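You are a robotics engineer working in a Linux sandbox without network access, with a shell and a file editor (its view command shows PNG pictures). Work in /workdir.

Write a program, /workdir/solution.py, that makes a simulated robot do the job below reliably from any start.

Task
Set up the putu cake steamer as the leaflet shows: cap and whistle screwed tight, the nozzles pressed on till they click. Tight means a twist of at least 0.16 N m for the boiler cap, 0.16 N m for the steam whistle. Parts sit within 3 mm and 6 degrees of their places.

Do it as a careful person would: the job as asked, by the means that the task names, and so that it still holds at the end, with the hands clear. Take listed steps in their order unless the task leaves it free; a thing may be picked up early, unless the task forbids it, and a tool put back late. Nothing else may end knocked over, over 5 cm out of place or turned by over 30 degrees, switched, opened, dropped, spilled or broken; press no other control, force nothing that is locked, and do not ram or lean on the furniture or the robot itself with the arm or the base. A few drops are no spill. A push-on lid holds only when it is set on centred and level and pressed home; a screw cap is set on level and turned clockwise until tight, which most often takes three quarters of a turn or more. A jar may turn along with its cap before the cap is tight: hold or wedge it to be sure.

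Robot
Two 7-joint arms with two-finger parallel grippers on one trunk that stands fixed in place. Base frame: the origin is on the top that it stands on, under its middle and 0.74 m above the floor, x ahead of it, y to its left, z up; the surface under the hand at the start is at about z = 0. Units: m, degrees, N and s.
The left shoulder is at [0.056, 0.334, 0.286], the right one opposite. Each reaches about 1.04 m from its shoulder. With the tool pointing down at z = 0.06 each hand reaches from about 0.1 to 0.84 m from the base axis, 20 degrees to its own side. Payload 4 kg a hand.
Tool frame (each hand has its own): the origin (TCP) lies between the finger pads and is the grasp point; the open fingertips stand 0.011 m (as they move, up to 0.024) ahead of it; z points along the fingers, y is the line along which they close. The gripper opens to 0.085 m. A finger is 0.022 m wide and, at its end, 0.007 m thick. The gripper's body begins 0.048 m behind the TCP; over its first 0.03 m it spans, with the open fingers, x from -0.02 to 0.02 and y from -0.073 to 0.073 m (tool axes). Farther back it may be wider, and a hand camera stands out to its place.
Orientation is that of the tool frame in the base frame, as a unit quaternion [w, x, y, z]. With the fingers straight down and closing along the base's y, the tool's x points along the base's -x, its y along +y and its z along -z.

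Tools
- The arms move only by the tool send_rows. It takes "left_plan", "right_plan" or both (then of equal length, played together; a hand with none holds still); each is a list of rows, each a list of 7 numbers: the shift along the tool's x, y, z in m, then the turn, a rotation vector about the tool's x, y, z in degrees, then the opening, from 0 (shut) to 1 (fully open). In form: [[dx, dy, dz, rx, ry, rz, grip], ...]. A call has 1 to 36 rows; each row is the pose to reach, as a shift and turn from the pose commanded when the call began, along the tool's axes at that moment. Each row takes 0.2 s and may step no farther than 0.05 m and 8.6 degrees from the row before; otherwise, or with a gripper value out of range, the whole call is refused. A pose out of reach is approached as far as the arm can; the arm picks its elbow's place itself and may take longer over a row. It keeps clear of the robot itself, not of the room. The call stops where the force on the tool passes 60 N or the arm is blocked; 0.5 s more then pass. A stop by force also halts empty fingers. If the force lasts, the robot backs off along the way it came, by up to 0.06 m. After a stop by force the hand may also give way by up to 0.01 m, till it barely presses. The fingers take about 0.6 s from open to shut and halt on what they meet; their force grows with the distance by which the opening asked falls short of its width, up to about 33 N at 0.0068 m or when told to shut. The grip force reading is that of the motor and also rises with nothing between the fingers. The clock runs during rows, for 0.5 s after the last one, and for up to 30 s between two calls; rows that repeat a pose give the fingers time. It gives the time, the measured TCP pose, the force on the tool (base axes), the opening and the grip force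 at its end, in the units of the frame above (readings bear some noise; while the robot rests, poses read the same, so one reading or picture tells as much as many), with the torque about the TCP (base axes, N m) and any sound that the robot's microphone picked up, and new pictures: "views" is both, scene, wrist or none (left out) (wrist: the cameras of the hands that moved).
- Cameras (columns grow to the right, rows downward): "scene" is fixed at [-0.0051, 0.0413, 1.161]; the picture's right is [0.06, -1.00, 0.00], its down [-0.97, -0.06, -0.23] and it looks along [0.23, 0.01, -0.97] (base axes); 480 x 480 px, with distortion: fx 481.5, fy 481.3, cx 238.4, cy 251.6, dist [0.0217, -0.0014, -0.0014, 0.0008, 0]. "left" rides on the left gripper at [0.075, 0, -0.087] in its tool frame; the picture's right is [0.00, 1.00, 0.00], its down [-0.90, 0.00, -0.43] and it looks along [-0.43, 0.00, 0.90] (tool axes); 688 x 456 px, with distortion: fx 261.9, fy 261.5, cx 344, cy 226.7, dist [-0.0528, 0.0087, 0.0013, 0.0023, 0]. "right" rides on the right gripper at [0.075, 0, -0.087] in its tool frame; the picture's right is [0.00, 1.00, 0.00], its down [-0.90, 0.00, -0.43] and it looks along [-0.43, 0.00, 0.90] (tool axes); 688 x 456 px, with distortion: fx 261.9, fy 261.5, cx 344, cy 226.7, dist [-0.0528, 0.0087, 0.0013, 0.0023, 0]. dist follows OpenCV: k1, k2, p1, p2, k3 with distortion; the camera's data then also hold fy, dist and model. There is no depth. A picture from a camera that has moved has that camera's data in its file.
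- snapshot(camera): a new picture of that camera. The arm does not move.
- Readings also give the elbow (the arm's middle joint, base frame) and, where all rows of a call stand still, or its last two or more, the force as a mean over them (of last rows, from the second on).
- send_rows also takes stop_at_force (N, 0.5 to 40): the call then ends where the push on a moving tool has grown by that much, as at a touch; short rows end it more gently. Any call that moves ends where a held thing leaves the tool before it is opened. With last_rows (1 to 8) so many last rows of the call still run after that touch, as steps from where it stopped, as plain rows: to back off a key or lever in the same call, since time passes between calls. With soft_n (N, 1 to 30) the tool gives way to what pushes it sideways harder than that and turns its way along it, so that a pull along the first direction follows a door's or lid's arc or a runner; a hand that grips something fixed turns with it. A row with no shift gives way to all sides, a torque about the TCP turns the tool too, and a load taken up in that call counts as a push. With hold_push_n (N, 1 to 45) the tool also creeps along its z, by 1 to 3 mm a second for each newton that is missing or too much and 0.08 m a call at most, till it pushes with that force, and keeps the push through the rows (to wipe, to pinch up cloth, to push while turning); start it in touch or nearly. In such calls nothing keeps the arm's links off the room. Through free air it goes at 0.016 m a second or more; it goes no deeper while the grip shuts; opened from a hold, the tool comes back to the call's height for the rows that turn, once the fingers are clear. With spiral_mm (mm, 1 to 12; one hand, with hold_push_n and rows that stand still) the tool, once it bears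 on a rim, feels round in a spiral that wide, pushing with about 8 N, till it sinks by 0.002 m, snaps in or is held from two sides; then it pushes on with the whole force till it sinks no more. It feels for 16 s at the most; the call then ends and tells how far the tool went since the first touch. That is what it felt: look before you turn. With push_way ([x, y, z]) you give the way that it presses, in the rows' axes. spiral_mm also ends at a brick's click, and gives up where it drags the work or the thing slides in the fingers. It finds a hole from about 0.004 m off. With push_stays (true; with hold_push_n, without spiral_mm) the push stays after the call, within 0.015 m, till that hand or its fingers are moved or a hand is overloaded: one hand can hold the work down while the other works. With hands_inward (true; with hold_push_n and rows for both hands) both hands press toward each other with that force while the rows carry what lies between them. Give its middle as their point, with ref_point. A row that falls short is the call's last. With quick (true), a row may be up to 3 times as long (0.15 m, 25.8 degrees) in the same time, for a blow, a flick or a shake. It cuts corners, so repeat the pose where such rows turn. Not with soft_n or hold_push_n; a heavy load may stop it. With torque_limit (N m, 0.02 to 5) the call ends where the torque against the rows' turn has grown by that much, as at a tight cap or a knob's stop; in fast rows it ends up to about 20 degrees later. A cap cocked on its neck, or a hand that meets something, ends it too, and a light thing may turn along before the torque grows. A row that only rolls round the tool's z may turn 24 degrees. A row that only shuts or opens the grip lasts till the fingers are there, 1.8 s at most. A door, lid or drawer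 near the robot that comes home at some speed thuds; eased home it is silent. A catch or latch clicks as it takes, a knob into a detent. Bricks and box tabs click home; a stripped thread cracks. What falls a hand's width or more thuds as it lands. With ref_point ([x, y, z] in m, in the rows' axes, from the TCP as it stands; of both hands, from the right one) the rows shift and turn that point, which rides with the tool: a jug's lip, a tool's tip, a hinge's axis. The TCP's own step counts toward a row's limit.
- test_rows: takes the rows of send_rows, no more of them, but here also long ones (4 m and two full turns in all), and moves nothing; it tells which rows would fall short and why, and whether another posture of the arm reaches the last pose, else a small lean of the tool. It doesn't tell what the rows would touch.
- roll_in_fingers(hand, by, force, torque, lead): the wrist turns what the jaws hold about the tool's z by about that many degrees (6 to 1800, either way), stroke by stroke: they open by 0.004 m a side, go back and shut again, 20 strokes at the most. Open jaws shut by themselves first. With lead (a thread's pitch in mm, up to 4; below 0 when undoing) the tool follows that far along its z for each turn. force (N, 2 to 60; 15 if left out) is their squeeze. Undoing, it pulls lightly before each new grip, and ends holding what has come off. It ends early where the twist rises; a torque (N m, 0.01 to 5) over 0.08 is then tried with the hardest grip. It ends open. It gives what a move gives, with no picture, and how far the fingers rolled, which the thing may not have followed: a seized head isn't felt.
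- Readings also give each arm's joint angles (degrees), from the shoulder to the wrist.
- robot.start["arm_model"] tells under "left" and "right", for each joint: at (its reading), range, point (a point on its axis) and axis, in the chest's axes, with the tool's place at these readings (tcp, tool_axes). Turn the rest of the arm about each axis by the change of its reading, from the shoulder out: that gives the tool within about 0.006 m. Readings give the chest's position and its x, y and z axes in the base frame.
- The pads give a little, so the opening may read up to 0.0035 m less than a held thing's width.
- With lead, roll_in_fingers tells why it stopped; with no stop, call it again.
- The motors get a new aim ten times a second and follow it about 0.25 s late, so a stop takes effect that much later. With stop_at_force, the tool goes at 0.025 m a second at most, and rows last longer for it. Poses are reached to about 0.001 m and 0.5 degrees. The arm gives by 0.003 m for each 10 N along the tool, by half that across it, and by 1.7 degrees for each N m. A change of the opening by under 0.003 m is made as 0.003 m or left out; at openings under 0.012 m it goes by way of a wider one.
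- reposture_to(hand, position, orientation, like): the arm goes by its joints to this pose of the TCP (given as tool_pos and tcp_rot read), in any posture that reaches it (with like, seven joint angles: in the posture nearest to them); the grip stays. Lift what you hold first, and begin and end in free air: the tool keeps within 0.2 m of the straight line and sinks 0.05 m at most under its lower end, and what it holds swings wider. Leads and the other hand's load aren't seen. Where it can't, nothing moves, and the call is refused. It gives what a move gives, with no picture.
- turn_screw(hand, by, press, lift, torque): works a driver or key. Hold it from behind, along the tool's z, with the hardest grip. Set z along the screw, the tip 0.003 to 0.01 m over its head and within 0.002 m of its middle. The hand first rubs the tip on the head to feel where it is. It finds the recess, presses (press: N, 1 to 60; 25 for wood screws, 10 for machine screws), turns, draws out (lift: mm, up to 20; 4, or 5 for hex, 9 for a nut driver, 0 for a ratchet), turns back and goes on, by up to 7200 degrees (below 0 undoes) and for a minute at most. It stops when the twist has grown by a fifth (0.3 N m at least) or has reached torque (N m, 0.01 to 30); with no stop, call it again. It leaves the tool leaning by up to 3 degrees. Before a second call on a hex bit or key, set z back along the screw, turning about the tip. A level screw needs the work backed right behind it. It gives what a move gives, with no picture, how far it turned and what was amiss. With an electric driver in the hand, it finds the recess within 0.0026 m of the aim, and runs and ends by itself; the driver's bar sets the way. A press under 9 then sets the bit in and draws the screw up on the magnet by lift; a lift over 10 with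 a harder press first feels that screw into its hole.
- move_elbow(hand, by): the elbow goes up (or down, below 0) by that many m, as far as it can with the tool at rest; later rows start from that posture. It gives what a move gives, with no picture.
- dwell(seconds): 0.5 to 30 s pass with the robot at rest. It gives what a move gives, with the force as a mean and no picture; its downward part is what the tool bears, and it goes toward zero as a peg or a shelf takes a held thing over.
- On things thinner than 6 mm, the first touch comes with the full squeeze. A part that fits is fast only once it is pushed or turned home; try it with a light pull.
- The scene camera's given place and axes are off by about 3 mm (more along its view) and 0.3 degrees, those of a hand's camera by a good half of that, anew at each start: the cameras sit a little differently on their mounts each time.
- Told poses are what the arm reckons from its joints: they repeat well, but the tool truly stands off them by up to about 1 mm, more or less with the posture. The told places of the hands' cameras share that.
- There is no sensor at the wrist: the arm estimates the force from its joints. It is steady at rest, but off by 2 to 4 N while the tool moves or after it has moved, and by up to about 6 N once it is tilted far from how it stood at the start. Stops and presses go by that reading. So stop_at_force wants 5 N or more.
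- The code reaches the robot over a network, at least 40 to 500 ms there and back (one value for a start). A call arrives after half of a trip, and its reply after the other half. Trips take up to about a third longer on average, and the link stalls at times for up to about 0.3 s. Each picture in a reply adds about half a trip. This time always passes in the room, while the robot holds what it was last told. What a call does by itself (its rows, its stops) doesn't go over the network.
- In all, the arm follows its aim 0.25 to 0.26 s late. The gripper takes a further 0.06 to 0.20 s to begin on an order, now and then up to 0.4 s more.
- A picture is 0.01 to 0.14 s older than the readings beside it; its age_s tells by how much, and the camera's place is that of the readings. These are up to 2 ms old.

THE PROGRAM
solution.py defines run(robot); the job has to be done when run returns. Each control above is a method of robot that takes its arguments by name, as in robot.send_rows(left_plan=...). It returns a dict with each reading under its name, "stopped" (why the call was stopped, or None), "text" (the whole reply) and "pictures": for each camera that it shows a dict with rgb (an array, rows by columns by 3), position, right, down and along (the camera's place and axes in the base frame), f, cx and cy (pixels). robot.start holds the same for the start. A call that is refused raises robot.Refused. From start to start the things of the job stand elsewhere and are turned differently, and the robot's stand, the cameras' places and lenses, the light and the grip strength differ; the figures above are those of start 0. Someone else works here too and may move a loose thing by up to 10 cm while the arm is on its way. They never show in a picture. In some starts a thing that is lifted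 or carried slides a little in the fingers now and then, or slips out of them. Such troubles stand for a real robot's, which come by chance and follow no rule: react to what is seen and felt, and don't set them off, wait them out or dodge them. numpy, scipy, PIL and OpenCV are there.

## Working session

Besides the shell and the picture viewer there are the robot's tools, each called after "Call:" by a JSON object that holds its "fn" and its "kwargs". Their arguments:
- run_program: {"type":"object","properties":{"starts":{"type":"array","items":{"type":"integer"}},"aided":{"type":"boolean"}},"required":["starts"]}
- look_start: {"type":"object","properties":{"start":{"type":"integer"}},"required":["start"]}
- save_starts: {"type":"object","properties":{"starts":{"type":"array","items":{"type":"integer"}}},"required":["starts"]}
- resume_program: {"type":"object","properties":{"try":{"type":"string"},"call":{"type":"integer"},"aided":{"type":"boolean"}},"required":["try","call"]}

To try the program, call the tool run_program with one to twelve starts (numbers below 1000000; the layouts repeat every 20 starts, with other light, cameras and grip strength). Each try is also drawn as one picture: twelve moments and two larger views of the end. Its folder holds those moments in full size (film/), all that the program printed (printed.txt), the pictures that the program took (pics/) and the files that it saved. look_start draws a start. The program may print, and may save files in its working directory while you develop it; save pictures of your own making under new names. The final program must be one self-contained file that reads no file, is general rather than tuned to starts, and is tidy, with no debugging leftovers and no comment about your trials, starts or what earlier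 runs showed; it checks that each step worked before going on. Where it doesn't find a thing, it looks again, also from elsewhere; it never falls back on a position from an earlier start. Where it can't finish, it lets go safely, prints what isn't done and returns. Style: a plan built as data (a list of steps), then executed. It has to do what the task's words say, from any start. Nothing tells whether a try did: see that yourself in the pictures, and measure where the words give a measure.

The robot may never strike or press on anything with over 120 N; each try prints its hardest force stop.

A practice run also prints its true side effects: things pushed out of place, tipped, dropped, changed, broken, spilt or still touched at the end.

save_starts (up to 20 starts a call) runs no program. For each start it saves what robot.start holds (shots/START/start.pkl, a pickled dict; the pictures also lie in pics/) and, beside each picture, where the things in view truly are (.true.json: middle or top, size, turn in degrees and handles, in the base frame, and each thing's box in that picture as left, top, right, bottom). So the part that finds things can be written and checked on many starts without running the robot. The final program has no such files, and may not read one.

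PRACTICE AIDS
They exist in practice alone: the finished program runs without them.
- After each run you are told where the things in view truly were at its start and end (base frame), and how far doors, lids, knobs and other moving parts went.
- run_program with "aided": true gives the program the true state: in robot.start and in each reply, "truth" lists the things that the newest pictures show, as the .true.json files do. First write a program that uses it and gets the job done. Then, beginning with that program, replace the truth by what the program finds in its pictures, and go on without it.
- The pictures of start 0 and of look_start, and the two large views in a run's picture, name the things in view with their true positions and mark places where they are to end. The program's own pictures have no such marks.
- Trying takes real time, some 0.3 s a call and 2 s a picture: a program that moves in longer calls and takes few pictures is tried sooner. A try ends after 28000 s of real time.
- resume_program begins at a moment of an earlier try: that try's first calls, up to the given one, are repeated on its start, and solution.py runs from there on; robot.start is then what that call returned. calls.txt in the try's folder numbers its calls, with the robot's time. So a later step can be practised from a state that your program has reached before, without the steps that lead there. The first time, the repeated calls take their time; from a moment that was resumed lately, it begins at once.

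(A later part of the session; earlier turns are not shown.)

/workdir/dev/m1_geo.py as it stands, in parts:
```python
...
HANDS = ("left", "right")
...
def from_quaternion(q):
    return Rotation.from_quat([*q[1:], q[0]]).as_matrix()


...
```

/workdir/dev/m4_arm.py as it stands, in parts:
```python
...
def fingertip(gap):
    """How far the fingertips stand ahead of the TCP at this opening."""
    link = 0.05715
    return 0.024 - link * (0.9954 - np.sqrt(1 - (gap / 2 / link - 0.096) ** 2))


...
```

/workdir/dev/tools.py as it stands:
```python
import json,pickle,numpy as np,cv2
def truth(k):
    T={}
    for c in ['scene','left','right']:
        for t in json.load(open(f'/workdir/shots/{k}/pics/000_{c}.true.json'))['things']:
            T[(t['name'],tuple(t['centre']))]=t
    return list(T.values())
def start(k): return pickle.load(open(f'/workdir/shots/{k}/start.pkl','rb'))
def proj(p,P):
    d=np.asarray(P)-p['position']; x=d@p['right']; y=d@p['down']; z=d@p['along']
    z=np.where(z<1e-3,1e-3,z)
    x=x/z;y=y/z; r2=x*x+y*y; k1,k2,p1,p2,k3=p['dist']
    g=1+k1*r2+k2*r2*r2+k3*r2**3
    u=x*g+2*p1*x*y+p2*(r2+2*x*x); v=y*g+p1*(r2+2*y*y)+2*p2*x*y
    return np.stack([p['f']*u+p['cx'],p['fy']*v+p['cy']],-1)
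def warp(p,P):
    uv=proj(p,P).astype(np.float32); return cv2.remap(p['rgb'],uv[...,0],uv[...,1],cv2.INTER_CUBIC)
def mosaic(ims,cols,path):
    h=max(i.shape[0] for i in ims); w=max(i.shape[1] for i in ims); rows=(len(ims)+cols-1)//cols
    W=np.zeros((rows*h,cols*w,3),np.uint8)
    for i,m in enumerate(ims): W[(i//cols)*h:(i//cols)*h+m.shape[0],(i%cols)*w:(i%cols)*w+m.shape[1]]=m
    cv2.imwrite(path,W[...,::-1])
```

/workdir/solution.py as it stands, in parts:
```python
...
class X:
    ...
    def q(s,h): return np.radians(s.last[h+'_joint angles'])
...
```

View /tmp/a.png

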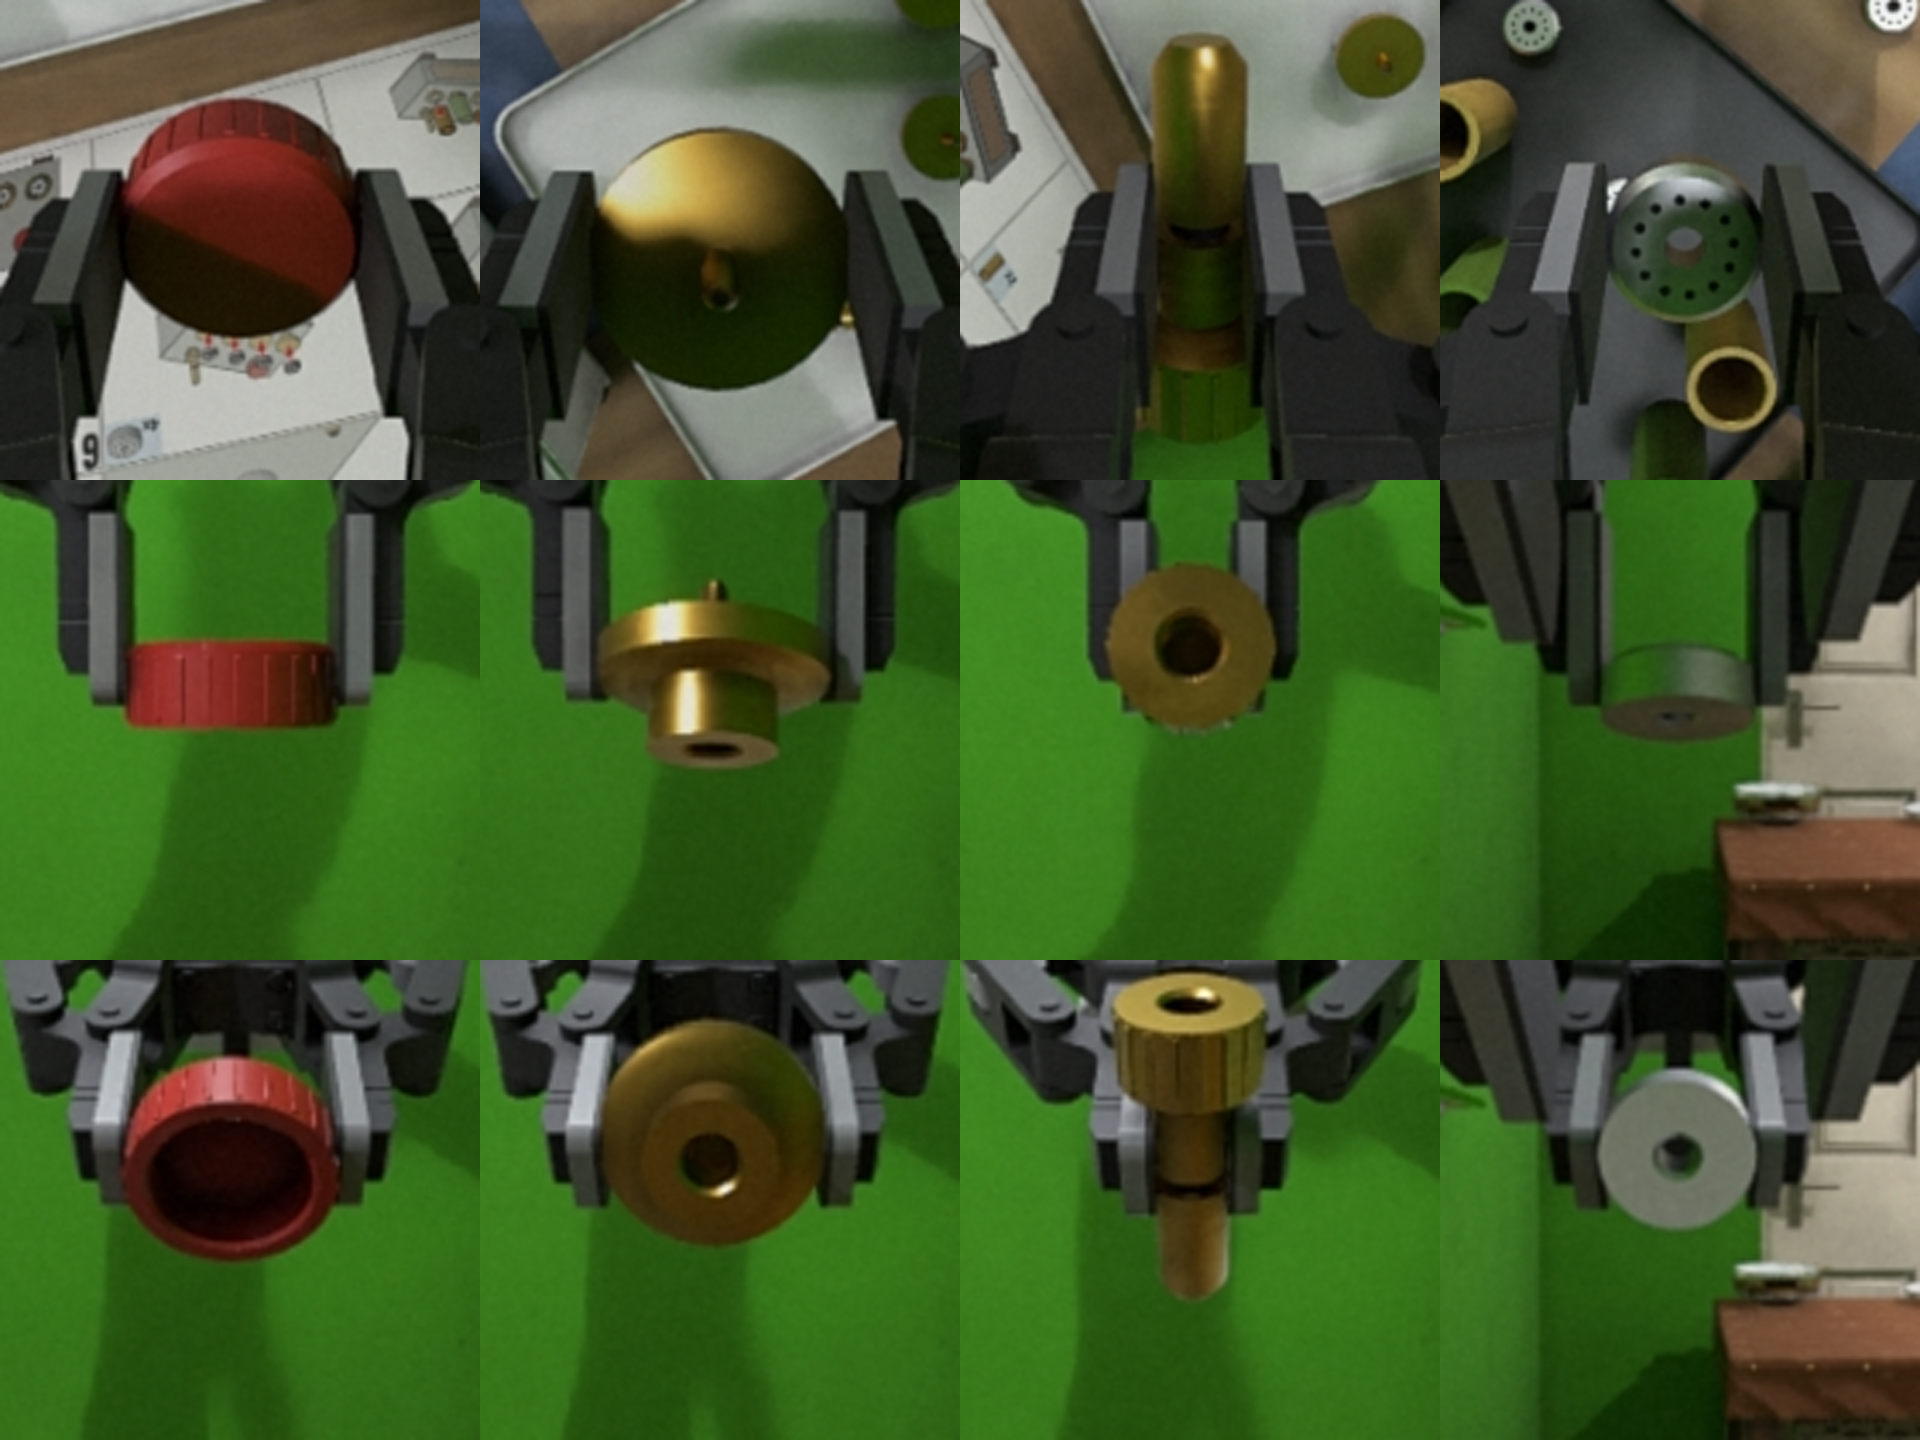

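View /tmp/b.png

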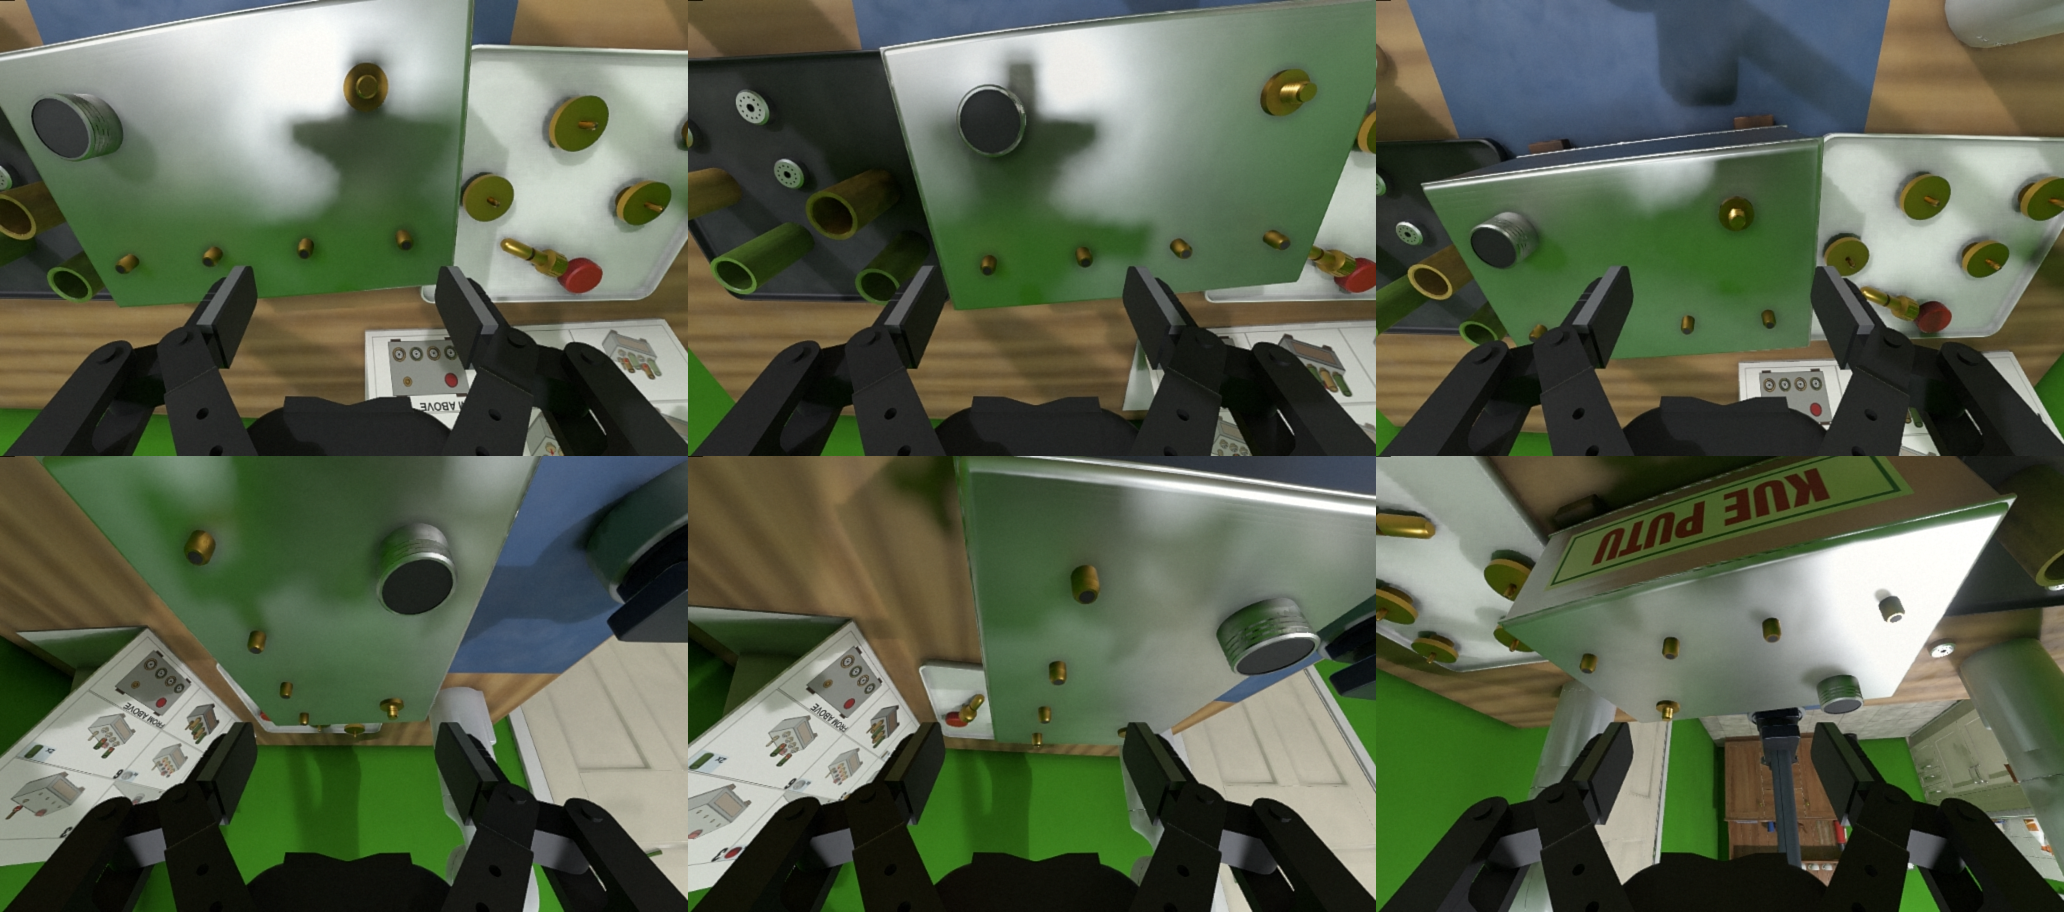

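```bash
cd /workdir/runs; ls -l --time-style=full-iso 002_start0/*.pkl 002_start0/solution.py 003_start0/*.pkl 003_start0/solution.py 004_start0/*.pkl | awk '{print $7,$9}' | sort | cut -c1-10,19- | tr '\n' ' '; cd 004_start0; cat > /tmp/v.py <<'E'
import sys; sys.path.insert(0,'/workdir/dev')
from tools import *
from scipy.spatial.transform import Rotation
def grid(p,c,ex,ez,w,h,res=0.0001):
    a,b=np.meshgrid(np.arange(-w,w,res),np.arange(h,-h,-res))
    m=warp(p,c+a[...,None]*ex+b[...,None]*ez)
    n=int(0.005/res)
    m[::n,::4]=(255,0,255); m[::4,::n]=(255,0,255)
    m[m.shape[0]//2,::2]=(0,255,255); m[::2,m.shape[1]//2]=(0,255,255)
    return m
ims=[]
L=lambda n:pickle.load(open(n,'rb'))
for n,h in [('cap_far','left'),('noz_far','left'),('disc_far','right')]:
    d=L(n+'.pkl'); st=d['state']; q=st[h+'_tcp_rot']; R=Rotation.from_quat([*q[1:],q[0]]).as_matrix()
    c=np.array(st[h+'_tool_pos'])+R[:,2]*0.02
    ims.append(grid(d['pic'],c,np.array([1.,0,0]),np.array([0,0,1.]),0.03,0.025))
p=L('../002_start0/wh.pkl')['pic']
for dz,yaw in ((0,-112),):
    a=np.array([np.cos(np.radians(yaw))*np.cos(np.radians(7)),np.sin(np.radians(yaw))*np.cos(np.radians(7)),-np.sin(np.radians(7))])
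    c=np.array([0.379,0.307,0.016]); v=c-p['position']; s=np.cross(a,v); s/=np.linalg.norm(s)
    m=grid(p,c,a,s,0.04,0.025); ims.append(m[:,:600]); ims.append(m[:,200:])
p=L('noz_under.pkl')['pic']
d=L('noz_under.pkl'); st=d['state']; q=st['left_tcp_rot']; R=Rotation.from_quat([*q[1:],q[0]]).as_matrix()
ax=R@np.array([np.sin(np.radians(20)),0,-np.cos(np.radians(20))]); c=np.array(st['left_tool_pos'])-ax*0.0335
ims.append(grid(p,c,R[:,1],np.cross(R[:,1],ax),0.03,0.025))
mosaic(ims,3,'/tmp/a.png')
E
python3 /tmp/v.py
```

```text
16:09:07.7 002_start0/solution.py 16:09:11.9 002_start0/l0.pkl 16:09:16.7 002_start0/leaf0.pkl 16:09:19.6 002_start0/leaf1.pkl 16:09:22.7 002_start0/leaf2.pkl 16:09:27.3 002_start0/leaf3.pkl 16:09:30.8 002_start0/leaf4.pkl 16:09:33.9 002_start0/leaf5.pkl 16:09:40.6 002_start0/wh.pkl 16:09:44.0 002_start0/noz.pkl 16:09:50.3 002_start0/b0.pkl 16:09:53.6 002_start0/b1.pkl 16:09:58.4 002_start0/t0.pkl 16:10:02.2 002_start0/t1.pkl 16:13:25.9 003_start0/solution.py 16:14:35.9 003_start0/g75.pkl 16:14:38.7 003_start0/g55.pkl 16:14:42.0 003_start0/g35.pkl 16:14:45.1 003_start0/g20.pkl 16:14:48.6 003_start0/g0.pkl 16:18:28.2 004_start0/cap_own.pkl 16:18:47.7 004_start0/cap_far.pkl 16:18:54.4 004_start0/cap_under.pkl 16:20:00.7 004_start0/noz_own.pkl 16:20:18.7 004_start0/noz_far.pkl 16:20:25.4 004_start0/noz_under.pkl 16:21:36.1 004_start0/whi_own.pkl 16:22:10.9 004_start0/whi_far.pkl 16:22:17.8 004_start0/whi_under.pkl 16:23:39.7 004_start0/disc_own.pkl 16:24:02.8 004_start0/disc_far.pkl 16:24:08.9 004_start0/disc_under.pkl 16:25:25.1 004_start0/boil0.pkl 16:25:29.6 004_start0/boil1.pkl 16:25:33.2 004_start0/boil2.pkl 16:25:37.3 004_start0/boil3.pkl 16:25:45.1 004_start0/boil4.pkl 16:25:59.5 004_start0/boil5.pkl 16:26:05.6 004_start0/boil6.pkl 
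```

View /tmp/a.png

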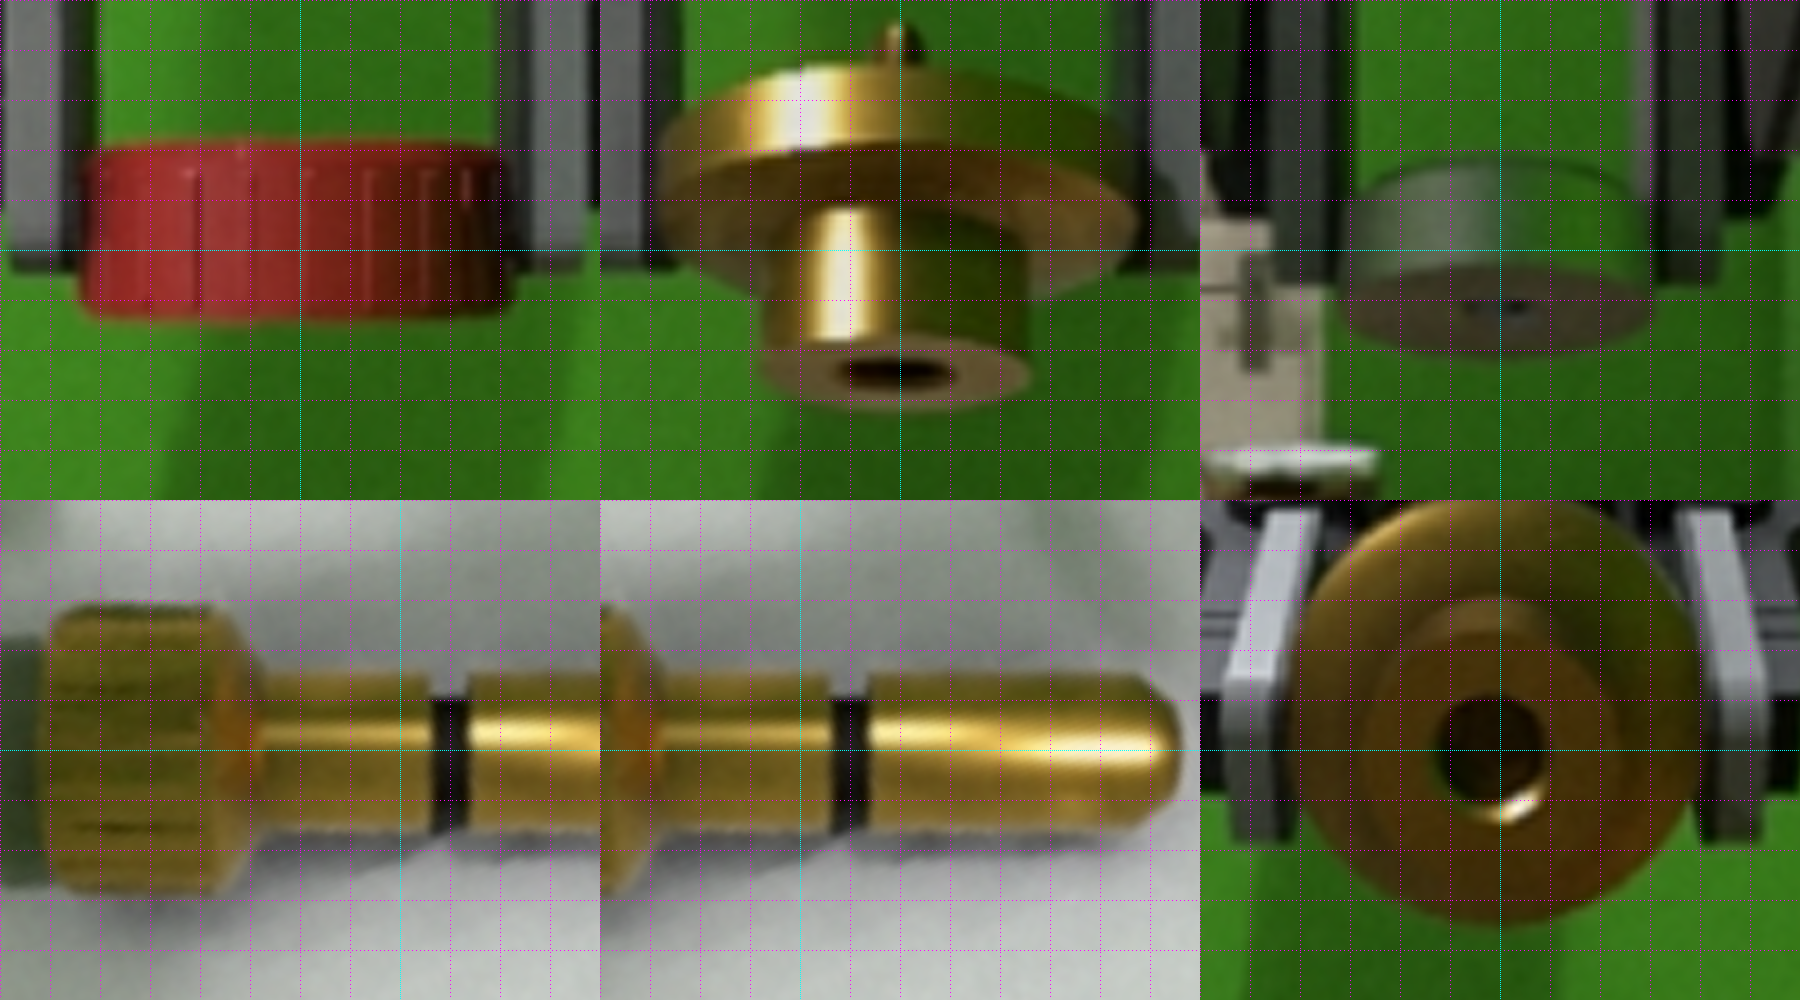

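```bash
cd /workdir; cat > /tmp/v.py <<'E'
import sys; sys.path.insert(0,'/workdir/dev')
from tools import *
exec(open('/workdir/dev/m1_geo.py').read()); exec(open('/workdir/dev/m4_arm.py').read())
ims=[]
def one(p,pos,R,gap,box,S):
    x0,y0,x1,y1=box
    m=cv2.resize((255*(p['rgb'][y0:y1,x0:x1]/255.)**0.6).astype(np.uint8),None,fx=S,fy=S,interpolation=cv2.INTER_CUBIC)
    tip=fingertip(gap)
    for s in(-1,1):
        C=np.array([[x,s*(gap/2+y),tip-z] for x in(-.011,.011) for y in(0,.007) for z in(0,.0375)])
        uv=(proj(p,pos+C@R.T)-[x0,y0]+0.5)*S-0.5
        for i in range(8):
            for b in(1,2,4):
                if i&b==0: cv2.line(m,tuple(uv[i].round().astype(int)),tuple(uv[i|b].round().astype(int)),(255,0,255),1)
    return m
for k in (0,5,9):
    s=start(k); ims.append(one(s['pictures']['left'],np.array(s['left_tool_pos']),from_quaternion(s['left_tcp_rot']),s['left_finger_gap'],(150,250,540,456),2.4))
for n in ('g55','g35','g0'):
    d=pickle.load(open(f'runs/003_start0/{n}.pkl','rb')); s=d['state']
    ims.append(one(d['pic'],np.array(s['left_tool_pos']),from_quaternion(s['left_tcp_rot']),s['left_finger_gap'],(150,235,540,441),2.4))
mosaic(ims,2,'/tmp/a.png')
for k in range(4):
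    s=start(k)
    for h in HANDS:
        p=s['pictures'][h]; R=from_quaternion(s[h+'_tcp_rot']); print(k,h,((p['position']-s[h+'_tool_pos'])@R).round(4),(p['along']@R).round(3),p['f'],p['fy'],p['cx'],p['cy'],p['dist'])
E
python3 /tmp/v.py
```

```text
0 left [ 0.0751 -0.0005 -0.0867] [-0.43  -0.     0.903] 261.9 261.5 344.0 226.7 [-0.0528  0.0087  0.0013  0.0023  0.    ]
0 right [ 0.0742 -0.0002 -0.0876] [-0.43  -0.002  0.903] 261.9 261.5 344.0 226.7 [-0.0528  0.0087  0.0013  0.0023  0.    ]
1 left [ 0.075   0.0005 -0.0867] [-0.43  -0.001  0.903] 261.9 261.5 344.0 226.7 [-0.0528  0.0087  0.0013  0.0023  0.    ]
1 right [ 0.0756  0.0003 -0.0873] [-0.431 -0.001  0.903] 261.9 261.5 344.0 226.7 [-0.0528  0.0087  0.0013  0.0023  0.    ]
2 left [ 0.0754 -0.0004 -0.0865] [-0.43  -0.     0.903] 261.9 261.5 344.0 226.7 [-0.0528  0.0087  0.0013  0.0023  0.    ]
2 right [ 0.0743  0.     -0.0875] [-0.43   0.     0.903] 261.9 261.5 344.0 226.7 [-0.0528  0.0087  0.0013  0.0023  0.    ]
3 left [ 0.0745  0.0002 -0.0865] [-0.429  0.     0.903] 261.9 261.5 344.0 226.7 [-0.0528  0.0087  0.0013  0.0023  0.    ]
3 right [ 0.0757  0.0002 -0.0878] [-0.43   0.001  0.902] 261.9 261.5 344.0 226.7 [-0.0528  0.0087  0.0013  0.0023  0.    ]
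```

View /tmp/a.png

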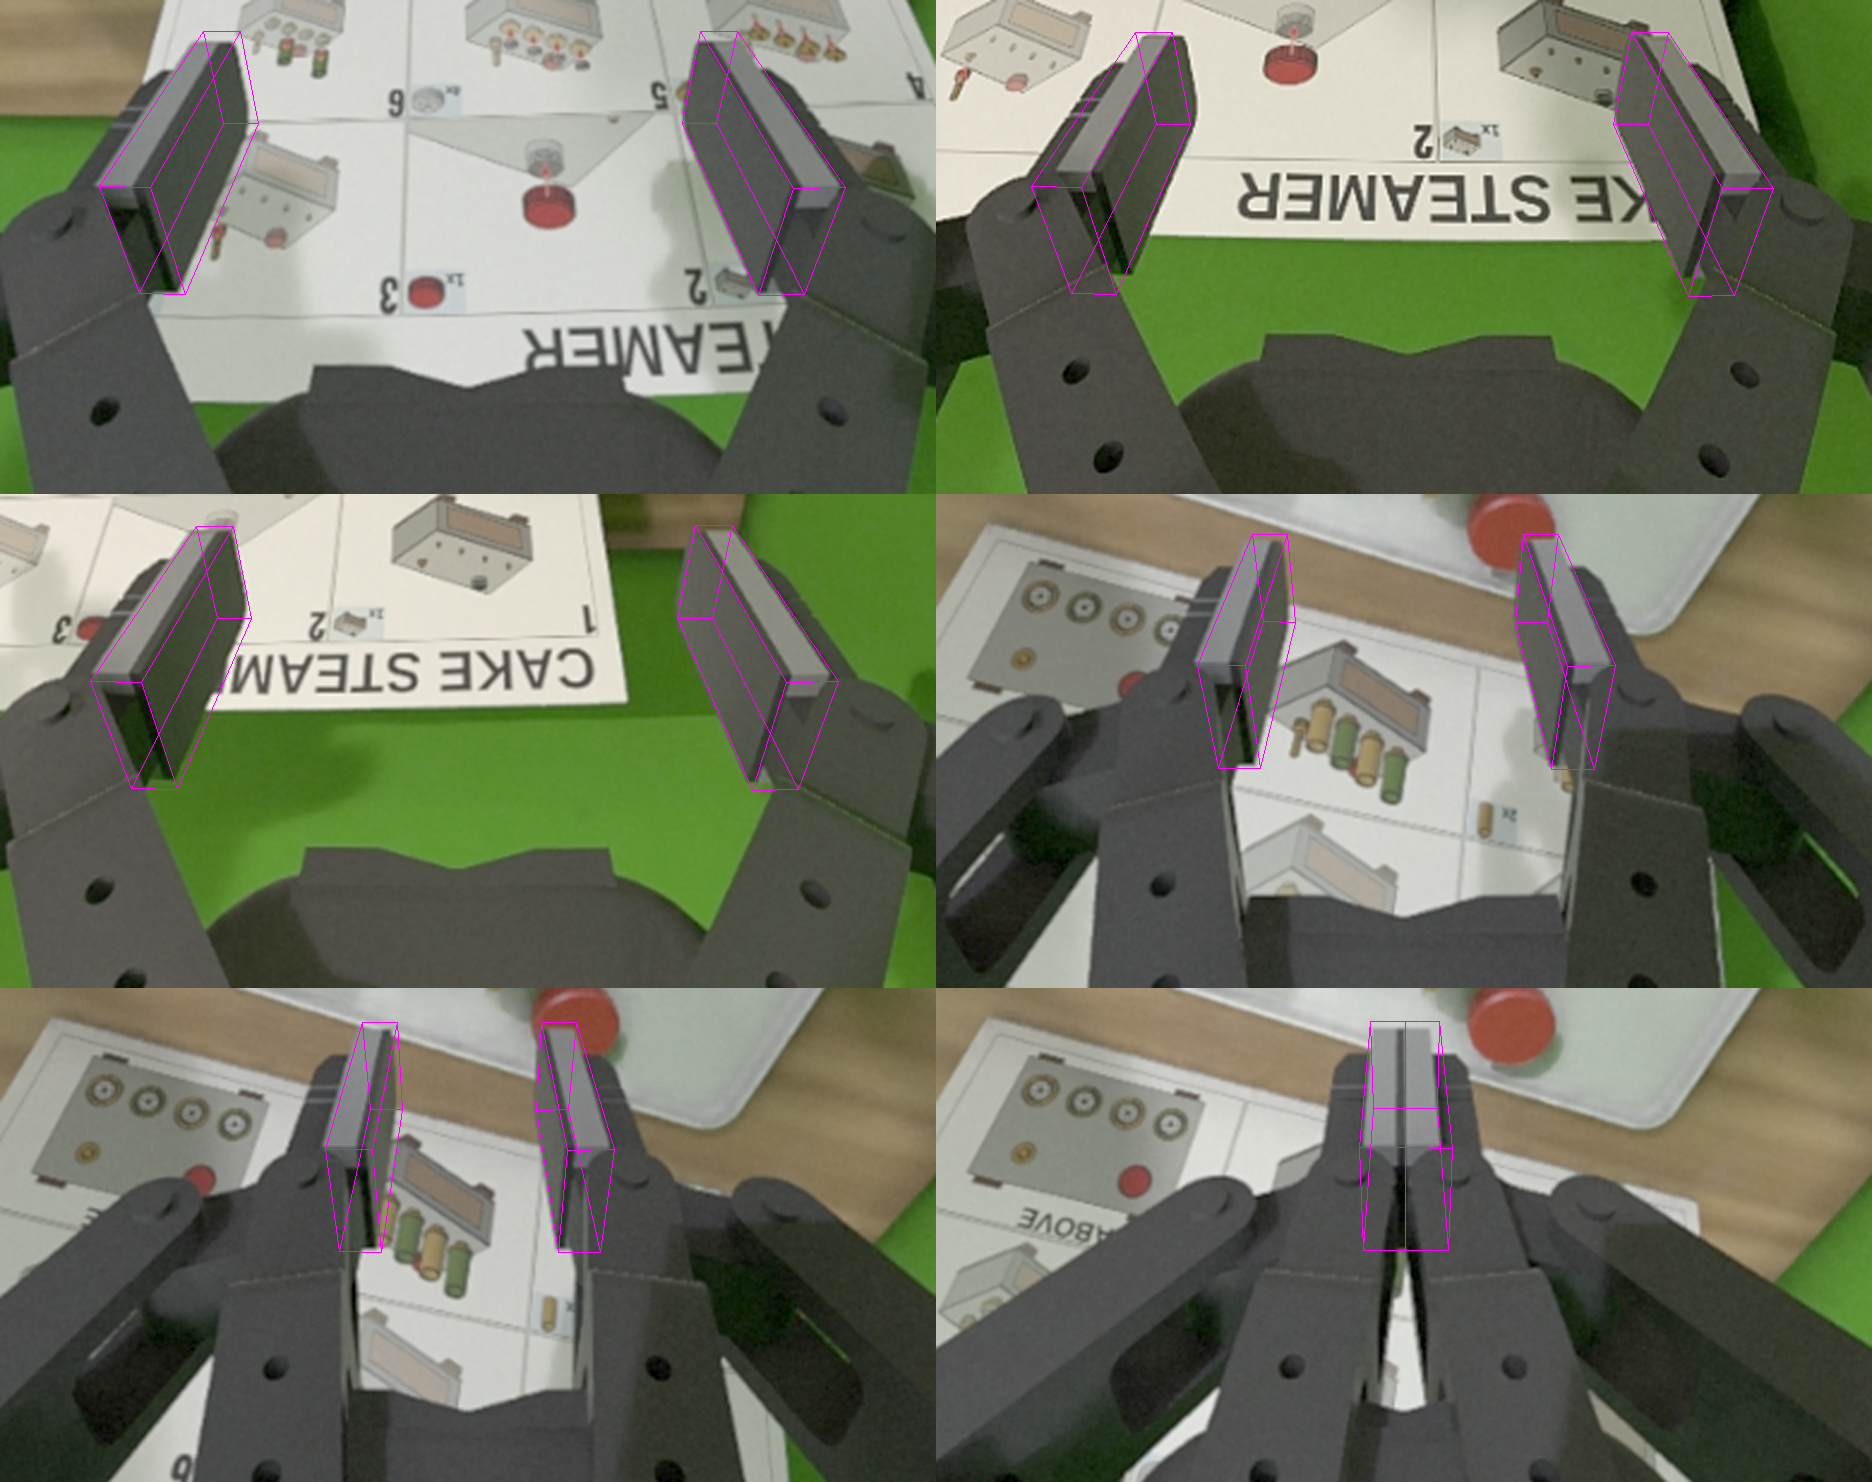

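Call:
{"fn": "save_starts", "kwargs": {"starts": [20,21,22,23,24,25,26,27,28,29,30,31,32,33,34,35,36,37,38,39]}}

```text
shots/20: start.pkl, pics/000_scene.true.json, pics/000_right.true.json, pics/000_left.true.json
shots/21: start.pkl, pics/000_scene.true.json, pics/000_right.true.json, pics/000_left.true.json
shots/22: start.pkl, pics/000_scene.true.json, pics/000_right.true.json, pics/000_left.true.json
shots/23: start.pkl, pics/000_scene.true.json, pics/000_right.true.json, pics/000_left.true.json
shots/24: start.pkl, pics/000_scene.true.json, pics/000_right.true.json, pics/000_left.true.json
shots/25: start.pkl, pics/000_scene.true.json, pics/000_right.true.json, pics/000_left.true.json
shots/26: start.pkl, pics/000_scene.true.json, pics/000_right.true.json, pics/000_left.true.json
shots/27: start.pkl, pics/000_scene.true.json, pics/000_right.true.json, pics/000_left.true.json
shots/28: start.pkl, pics/000_scene.true.json, pics/000_right.true.json, pics/000_left.true.json
shots/29: start.pkl, pics/000_scene.true.json, pics/000_right.true.json, pics/000_left.true.json
shots/30: start.pkl, pics/000_scene.true.json, pics/000_right.true.json, pics/000_left.true.json
shots/31: start.pkl, pics/000_scene.true.json, pics/000_right.true.json, pics/000_left.true.json
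shots/32: start.pkl, pics/000_scene.true.json, pics/000_right.true.json, pics/000_left.true.json
shots/33: start.pkl, pics/000_scene.true.json, pics/000_right.true.json, pics/000_left.true.json
shots/34: start.pkl, pics/000_scene.true.json, pics/000_right.true.json, pics/000_left.true.json
shots/35: start.pkl, pics/000_scene.true.json, pics/000_right.true.json, pics/000_left.true.json
shots/36: start.pkl, pics/000_scene.true.json, pics/000_right.true.json, pics/000_left.true.json
shots/37: start.pkl, pics/000_scene.true.json, pics/000_right.true.json, pics/000_left.true.json
shots/38: start.pkl, pics/000_scene.true.json, pics/000_right.true.json, pics/000_left.true.json
shots/39: start.pkl, pics/000_scene.true.json, pics/000_right.true.json, pics/000_left.true.json
```

```bash
cd /workdir; cat > /tmp/v.py <<'E'
import sys,glob; sys.path.insert(0,'/workdir/dev')
from tools import *
exec(open('/workdir/dev/m1_geo.py').read())
np.set_printoptions(precision=2,suppress=True,linewidth=200)
for f in sorted(glob.glob('runs/002*/*.pkl'))[:13]+sorted(glob.glob('runs/003*/*.pkl'))[:2]+sorted(glob.glob('runs/004*/boil*.pkl')):
    d=pickle.load(open(f,'rb')); s=d['state']; p=d['pic']
    h=min(HANDS,key=lambda h:abs(np.linalg.norm(p['position']-s[h+'_tool_pos'])-0.115))
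    R=from_quaternion(s[h+'_tcp_rot']); e=(p['position']-s[h+'_tool_pos'])-R@[0.075,0,-0.087]
    print(f[-10:],h,s[h+'_tool_pos'],'tool',e@R*1000,'base',e*1000)
E
python3 /tmp/v.py; cat > /tmp/v.py <<'E'
import sys; sys.path.insert(0,'/workdir/dev')
from tools import *
A=np.mean([start(k)['pictures'][h]['rgb'] for k in range(40) for h in ('left','right')],0)
p=start(9)['pictures']['left']['rgb']
m=cv2.resize((255*(p[250:456,0:360]/255.)**0.6).astype(np.uint8),None,fx=5,fy=5,interpolation=cv2.INTER_CUBIC)
for x in range(0,360,20): m[::6,x*5+2]=(255,0,255); cv2.putText(m,str(x),(x*5,12),0,0.45,(255,0,255),1)
for y in range(260,456,20): m[(y-250)*5+2,::6]=(255,0,255); cv2.putText(m,str(y),(0,(y-250)*5),0,0.45,(255,0,255),1)
mosaic([m],1,'/tmp/a.png')
E
python3 /tmp/v.py
```

```text
rt0/b0.pkl right [0.3299, 0.0009, 0.3005] tool [-0.5  -1.08 -0.2 ] base [ 0.5  -1.07  0.2 ]
rt0/b1.pkl right [0.3003, -0.0004, 0.21] tool [-0.4  0.2 -0.7] base [0.39 0.2  0.7 ]
rt0/l0.pkl left [0.4199, 0.3402, 0.3199] tool [ 0.41 -0.4   0.17] base [-0.3  -0.4  -0.32]
/leaf0.pkl left [0.4466, 0.4508, 0.244] tool [ 0.68 -0.53  0.34] base [-0.48 -0.53 -0.59]
/leaf1.pkl left [0.45, 0.3391, 0.2347] tool [ 0.28  0.45 -0.1 ] base [-0.29  0.45 -0.03]
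/leaf2.pkl left [0.4501, 0.2205, 0.237] tool [1.11 0.11 0.73] base [-0.69  0.1  -1.13]
/leaf3.pkl left [0.419, 0.4602, 0.1585] tool [ 0.28 -0.75 -0.1 ] base [-0.29 -0.75 -0.03]
/leaf4.pkl left [0.4202, 0.3393, 0.1601] tool [0.54 0.11 0.22] base [-0.39  0.11 -0.43]
/leaf5.pkl left [0.4201, 0.2198, 0.1606] tool [0.94 0.13 0.36] base [-0.7   0.13 -0.72]
t0/noz.pkl left [0.3122, 0.2796, 0.0866] tool [-0.37  0.05 -0.05] base [0.37 0.05 0.05]
rt0/t0.pkl right [0.299, -0.2501, 0.2495] tool [-0.5   0.21 -0.61] base [0.5 0.2 0.6]
rt0/t1.pkl right [0.2806, -0.2708, 0.1199] tool [-0.12 -0.15 -0.85] base [ 0.13 -0.15  0.85]
rt0/wh.pkl left [0.3803, 0.3217, 0.076] tool [ 0.17 -0.91  0.24] base [-0.17 -0.9  -0.25]
rt0/g0.pkl left [0.3501, 0.3002, 0.2001] tool [ 0.53 -0.28  0.4 ] base [-0.4  -0.44 -0.4 ]
t0/g20.pkl left [0.3501, 0.3002, 0.2001] tool [ 0.53 -0.28  0.4 ] base [-0.4  -0.44 -0.4 ]
/boil0.pkl right [0.2997, 0.0995, 0.175] tool [-0.92  0.   -0.75] base [0.92 0.   0.75]
/boil1.pkl right [0.2998, -0.0204, 0.1755] tool [-0.47  0.75 -0.25] base [0.47 0.75 0.25]
/boil2.pkl right [0.2297, 0.1003, 0.1798] tool [-0.58 -0.3  -0.65] base [ 0.57 -0.3   0.65]
/boil3.pkl right [0.2302, -0.0204, 0.1797] tool [-0.35  0.45 -0.4 ] base [0.35 0.45 0.4 ]
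/boil4.pkl right [0.2596, -0.0004, 0.1901] tool [-0.39 -0.81 -0.4 ] base [0.81 0.09 0.55]
/boil5.pkl right [0.3303, -0.0004, 0.1696] tool [-0.26 -0.63 -0.78] base [ 0.66 -0.12  0.79]
/boil6.pkl right [0.3204, 0.0398, 0.1896] tool [ 0.33  0.26 -0.92] base [ 0.74 -0.39  0.57]
```

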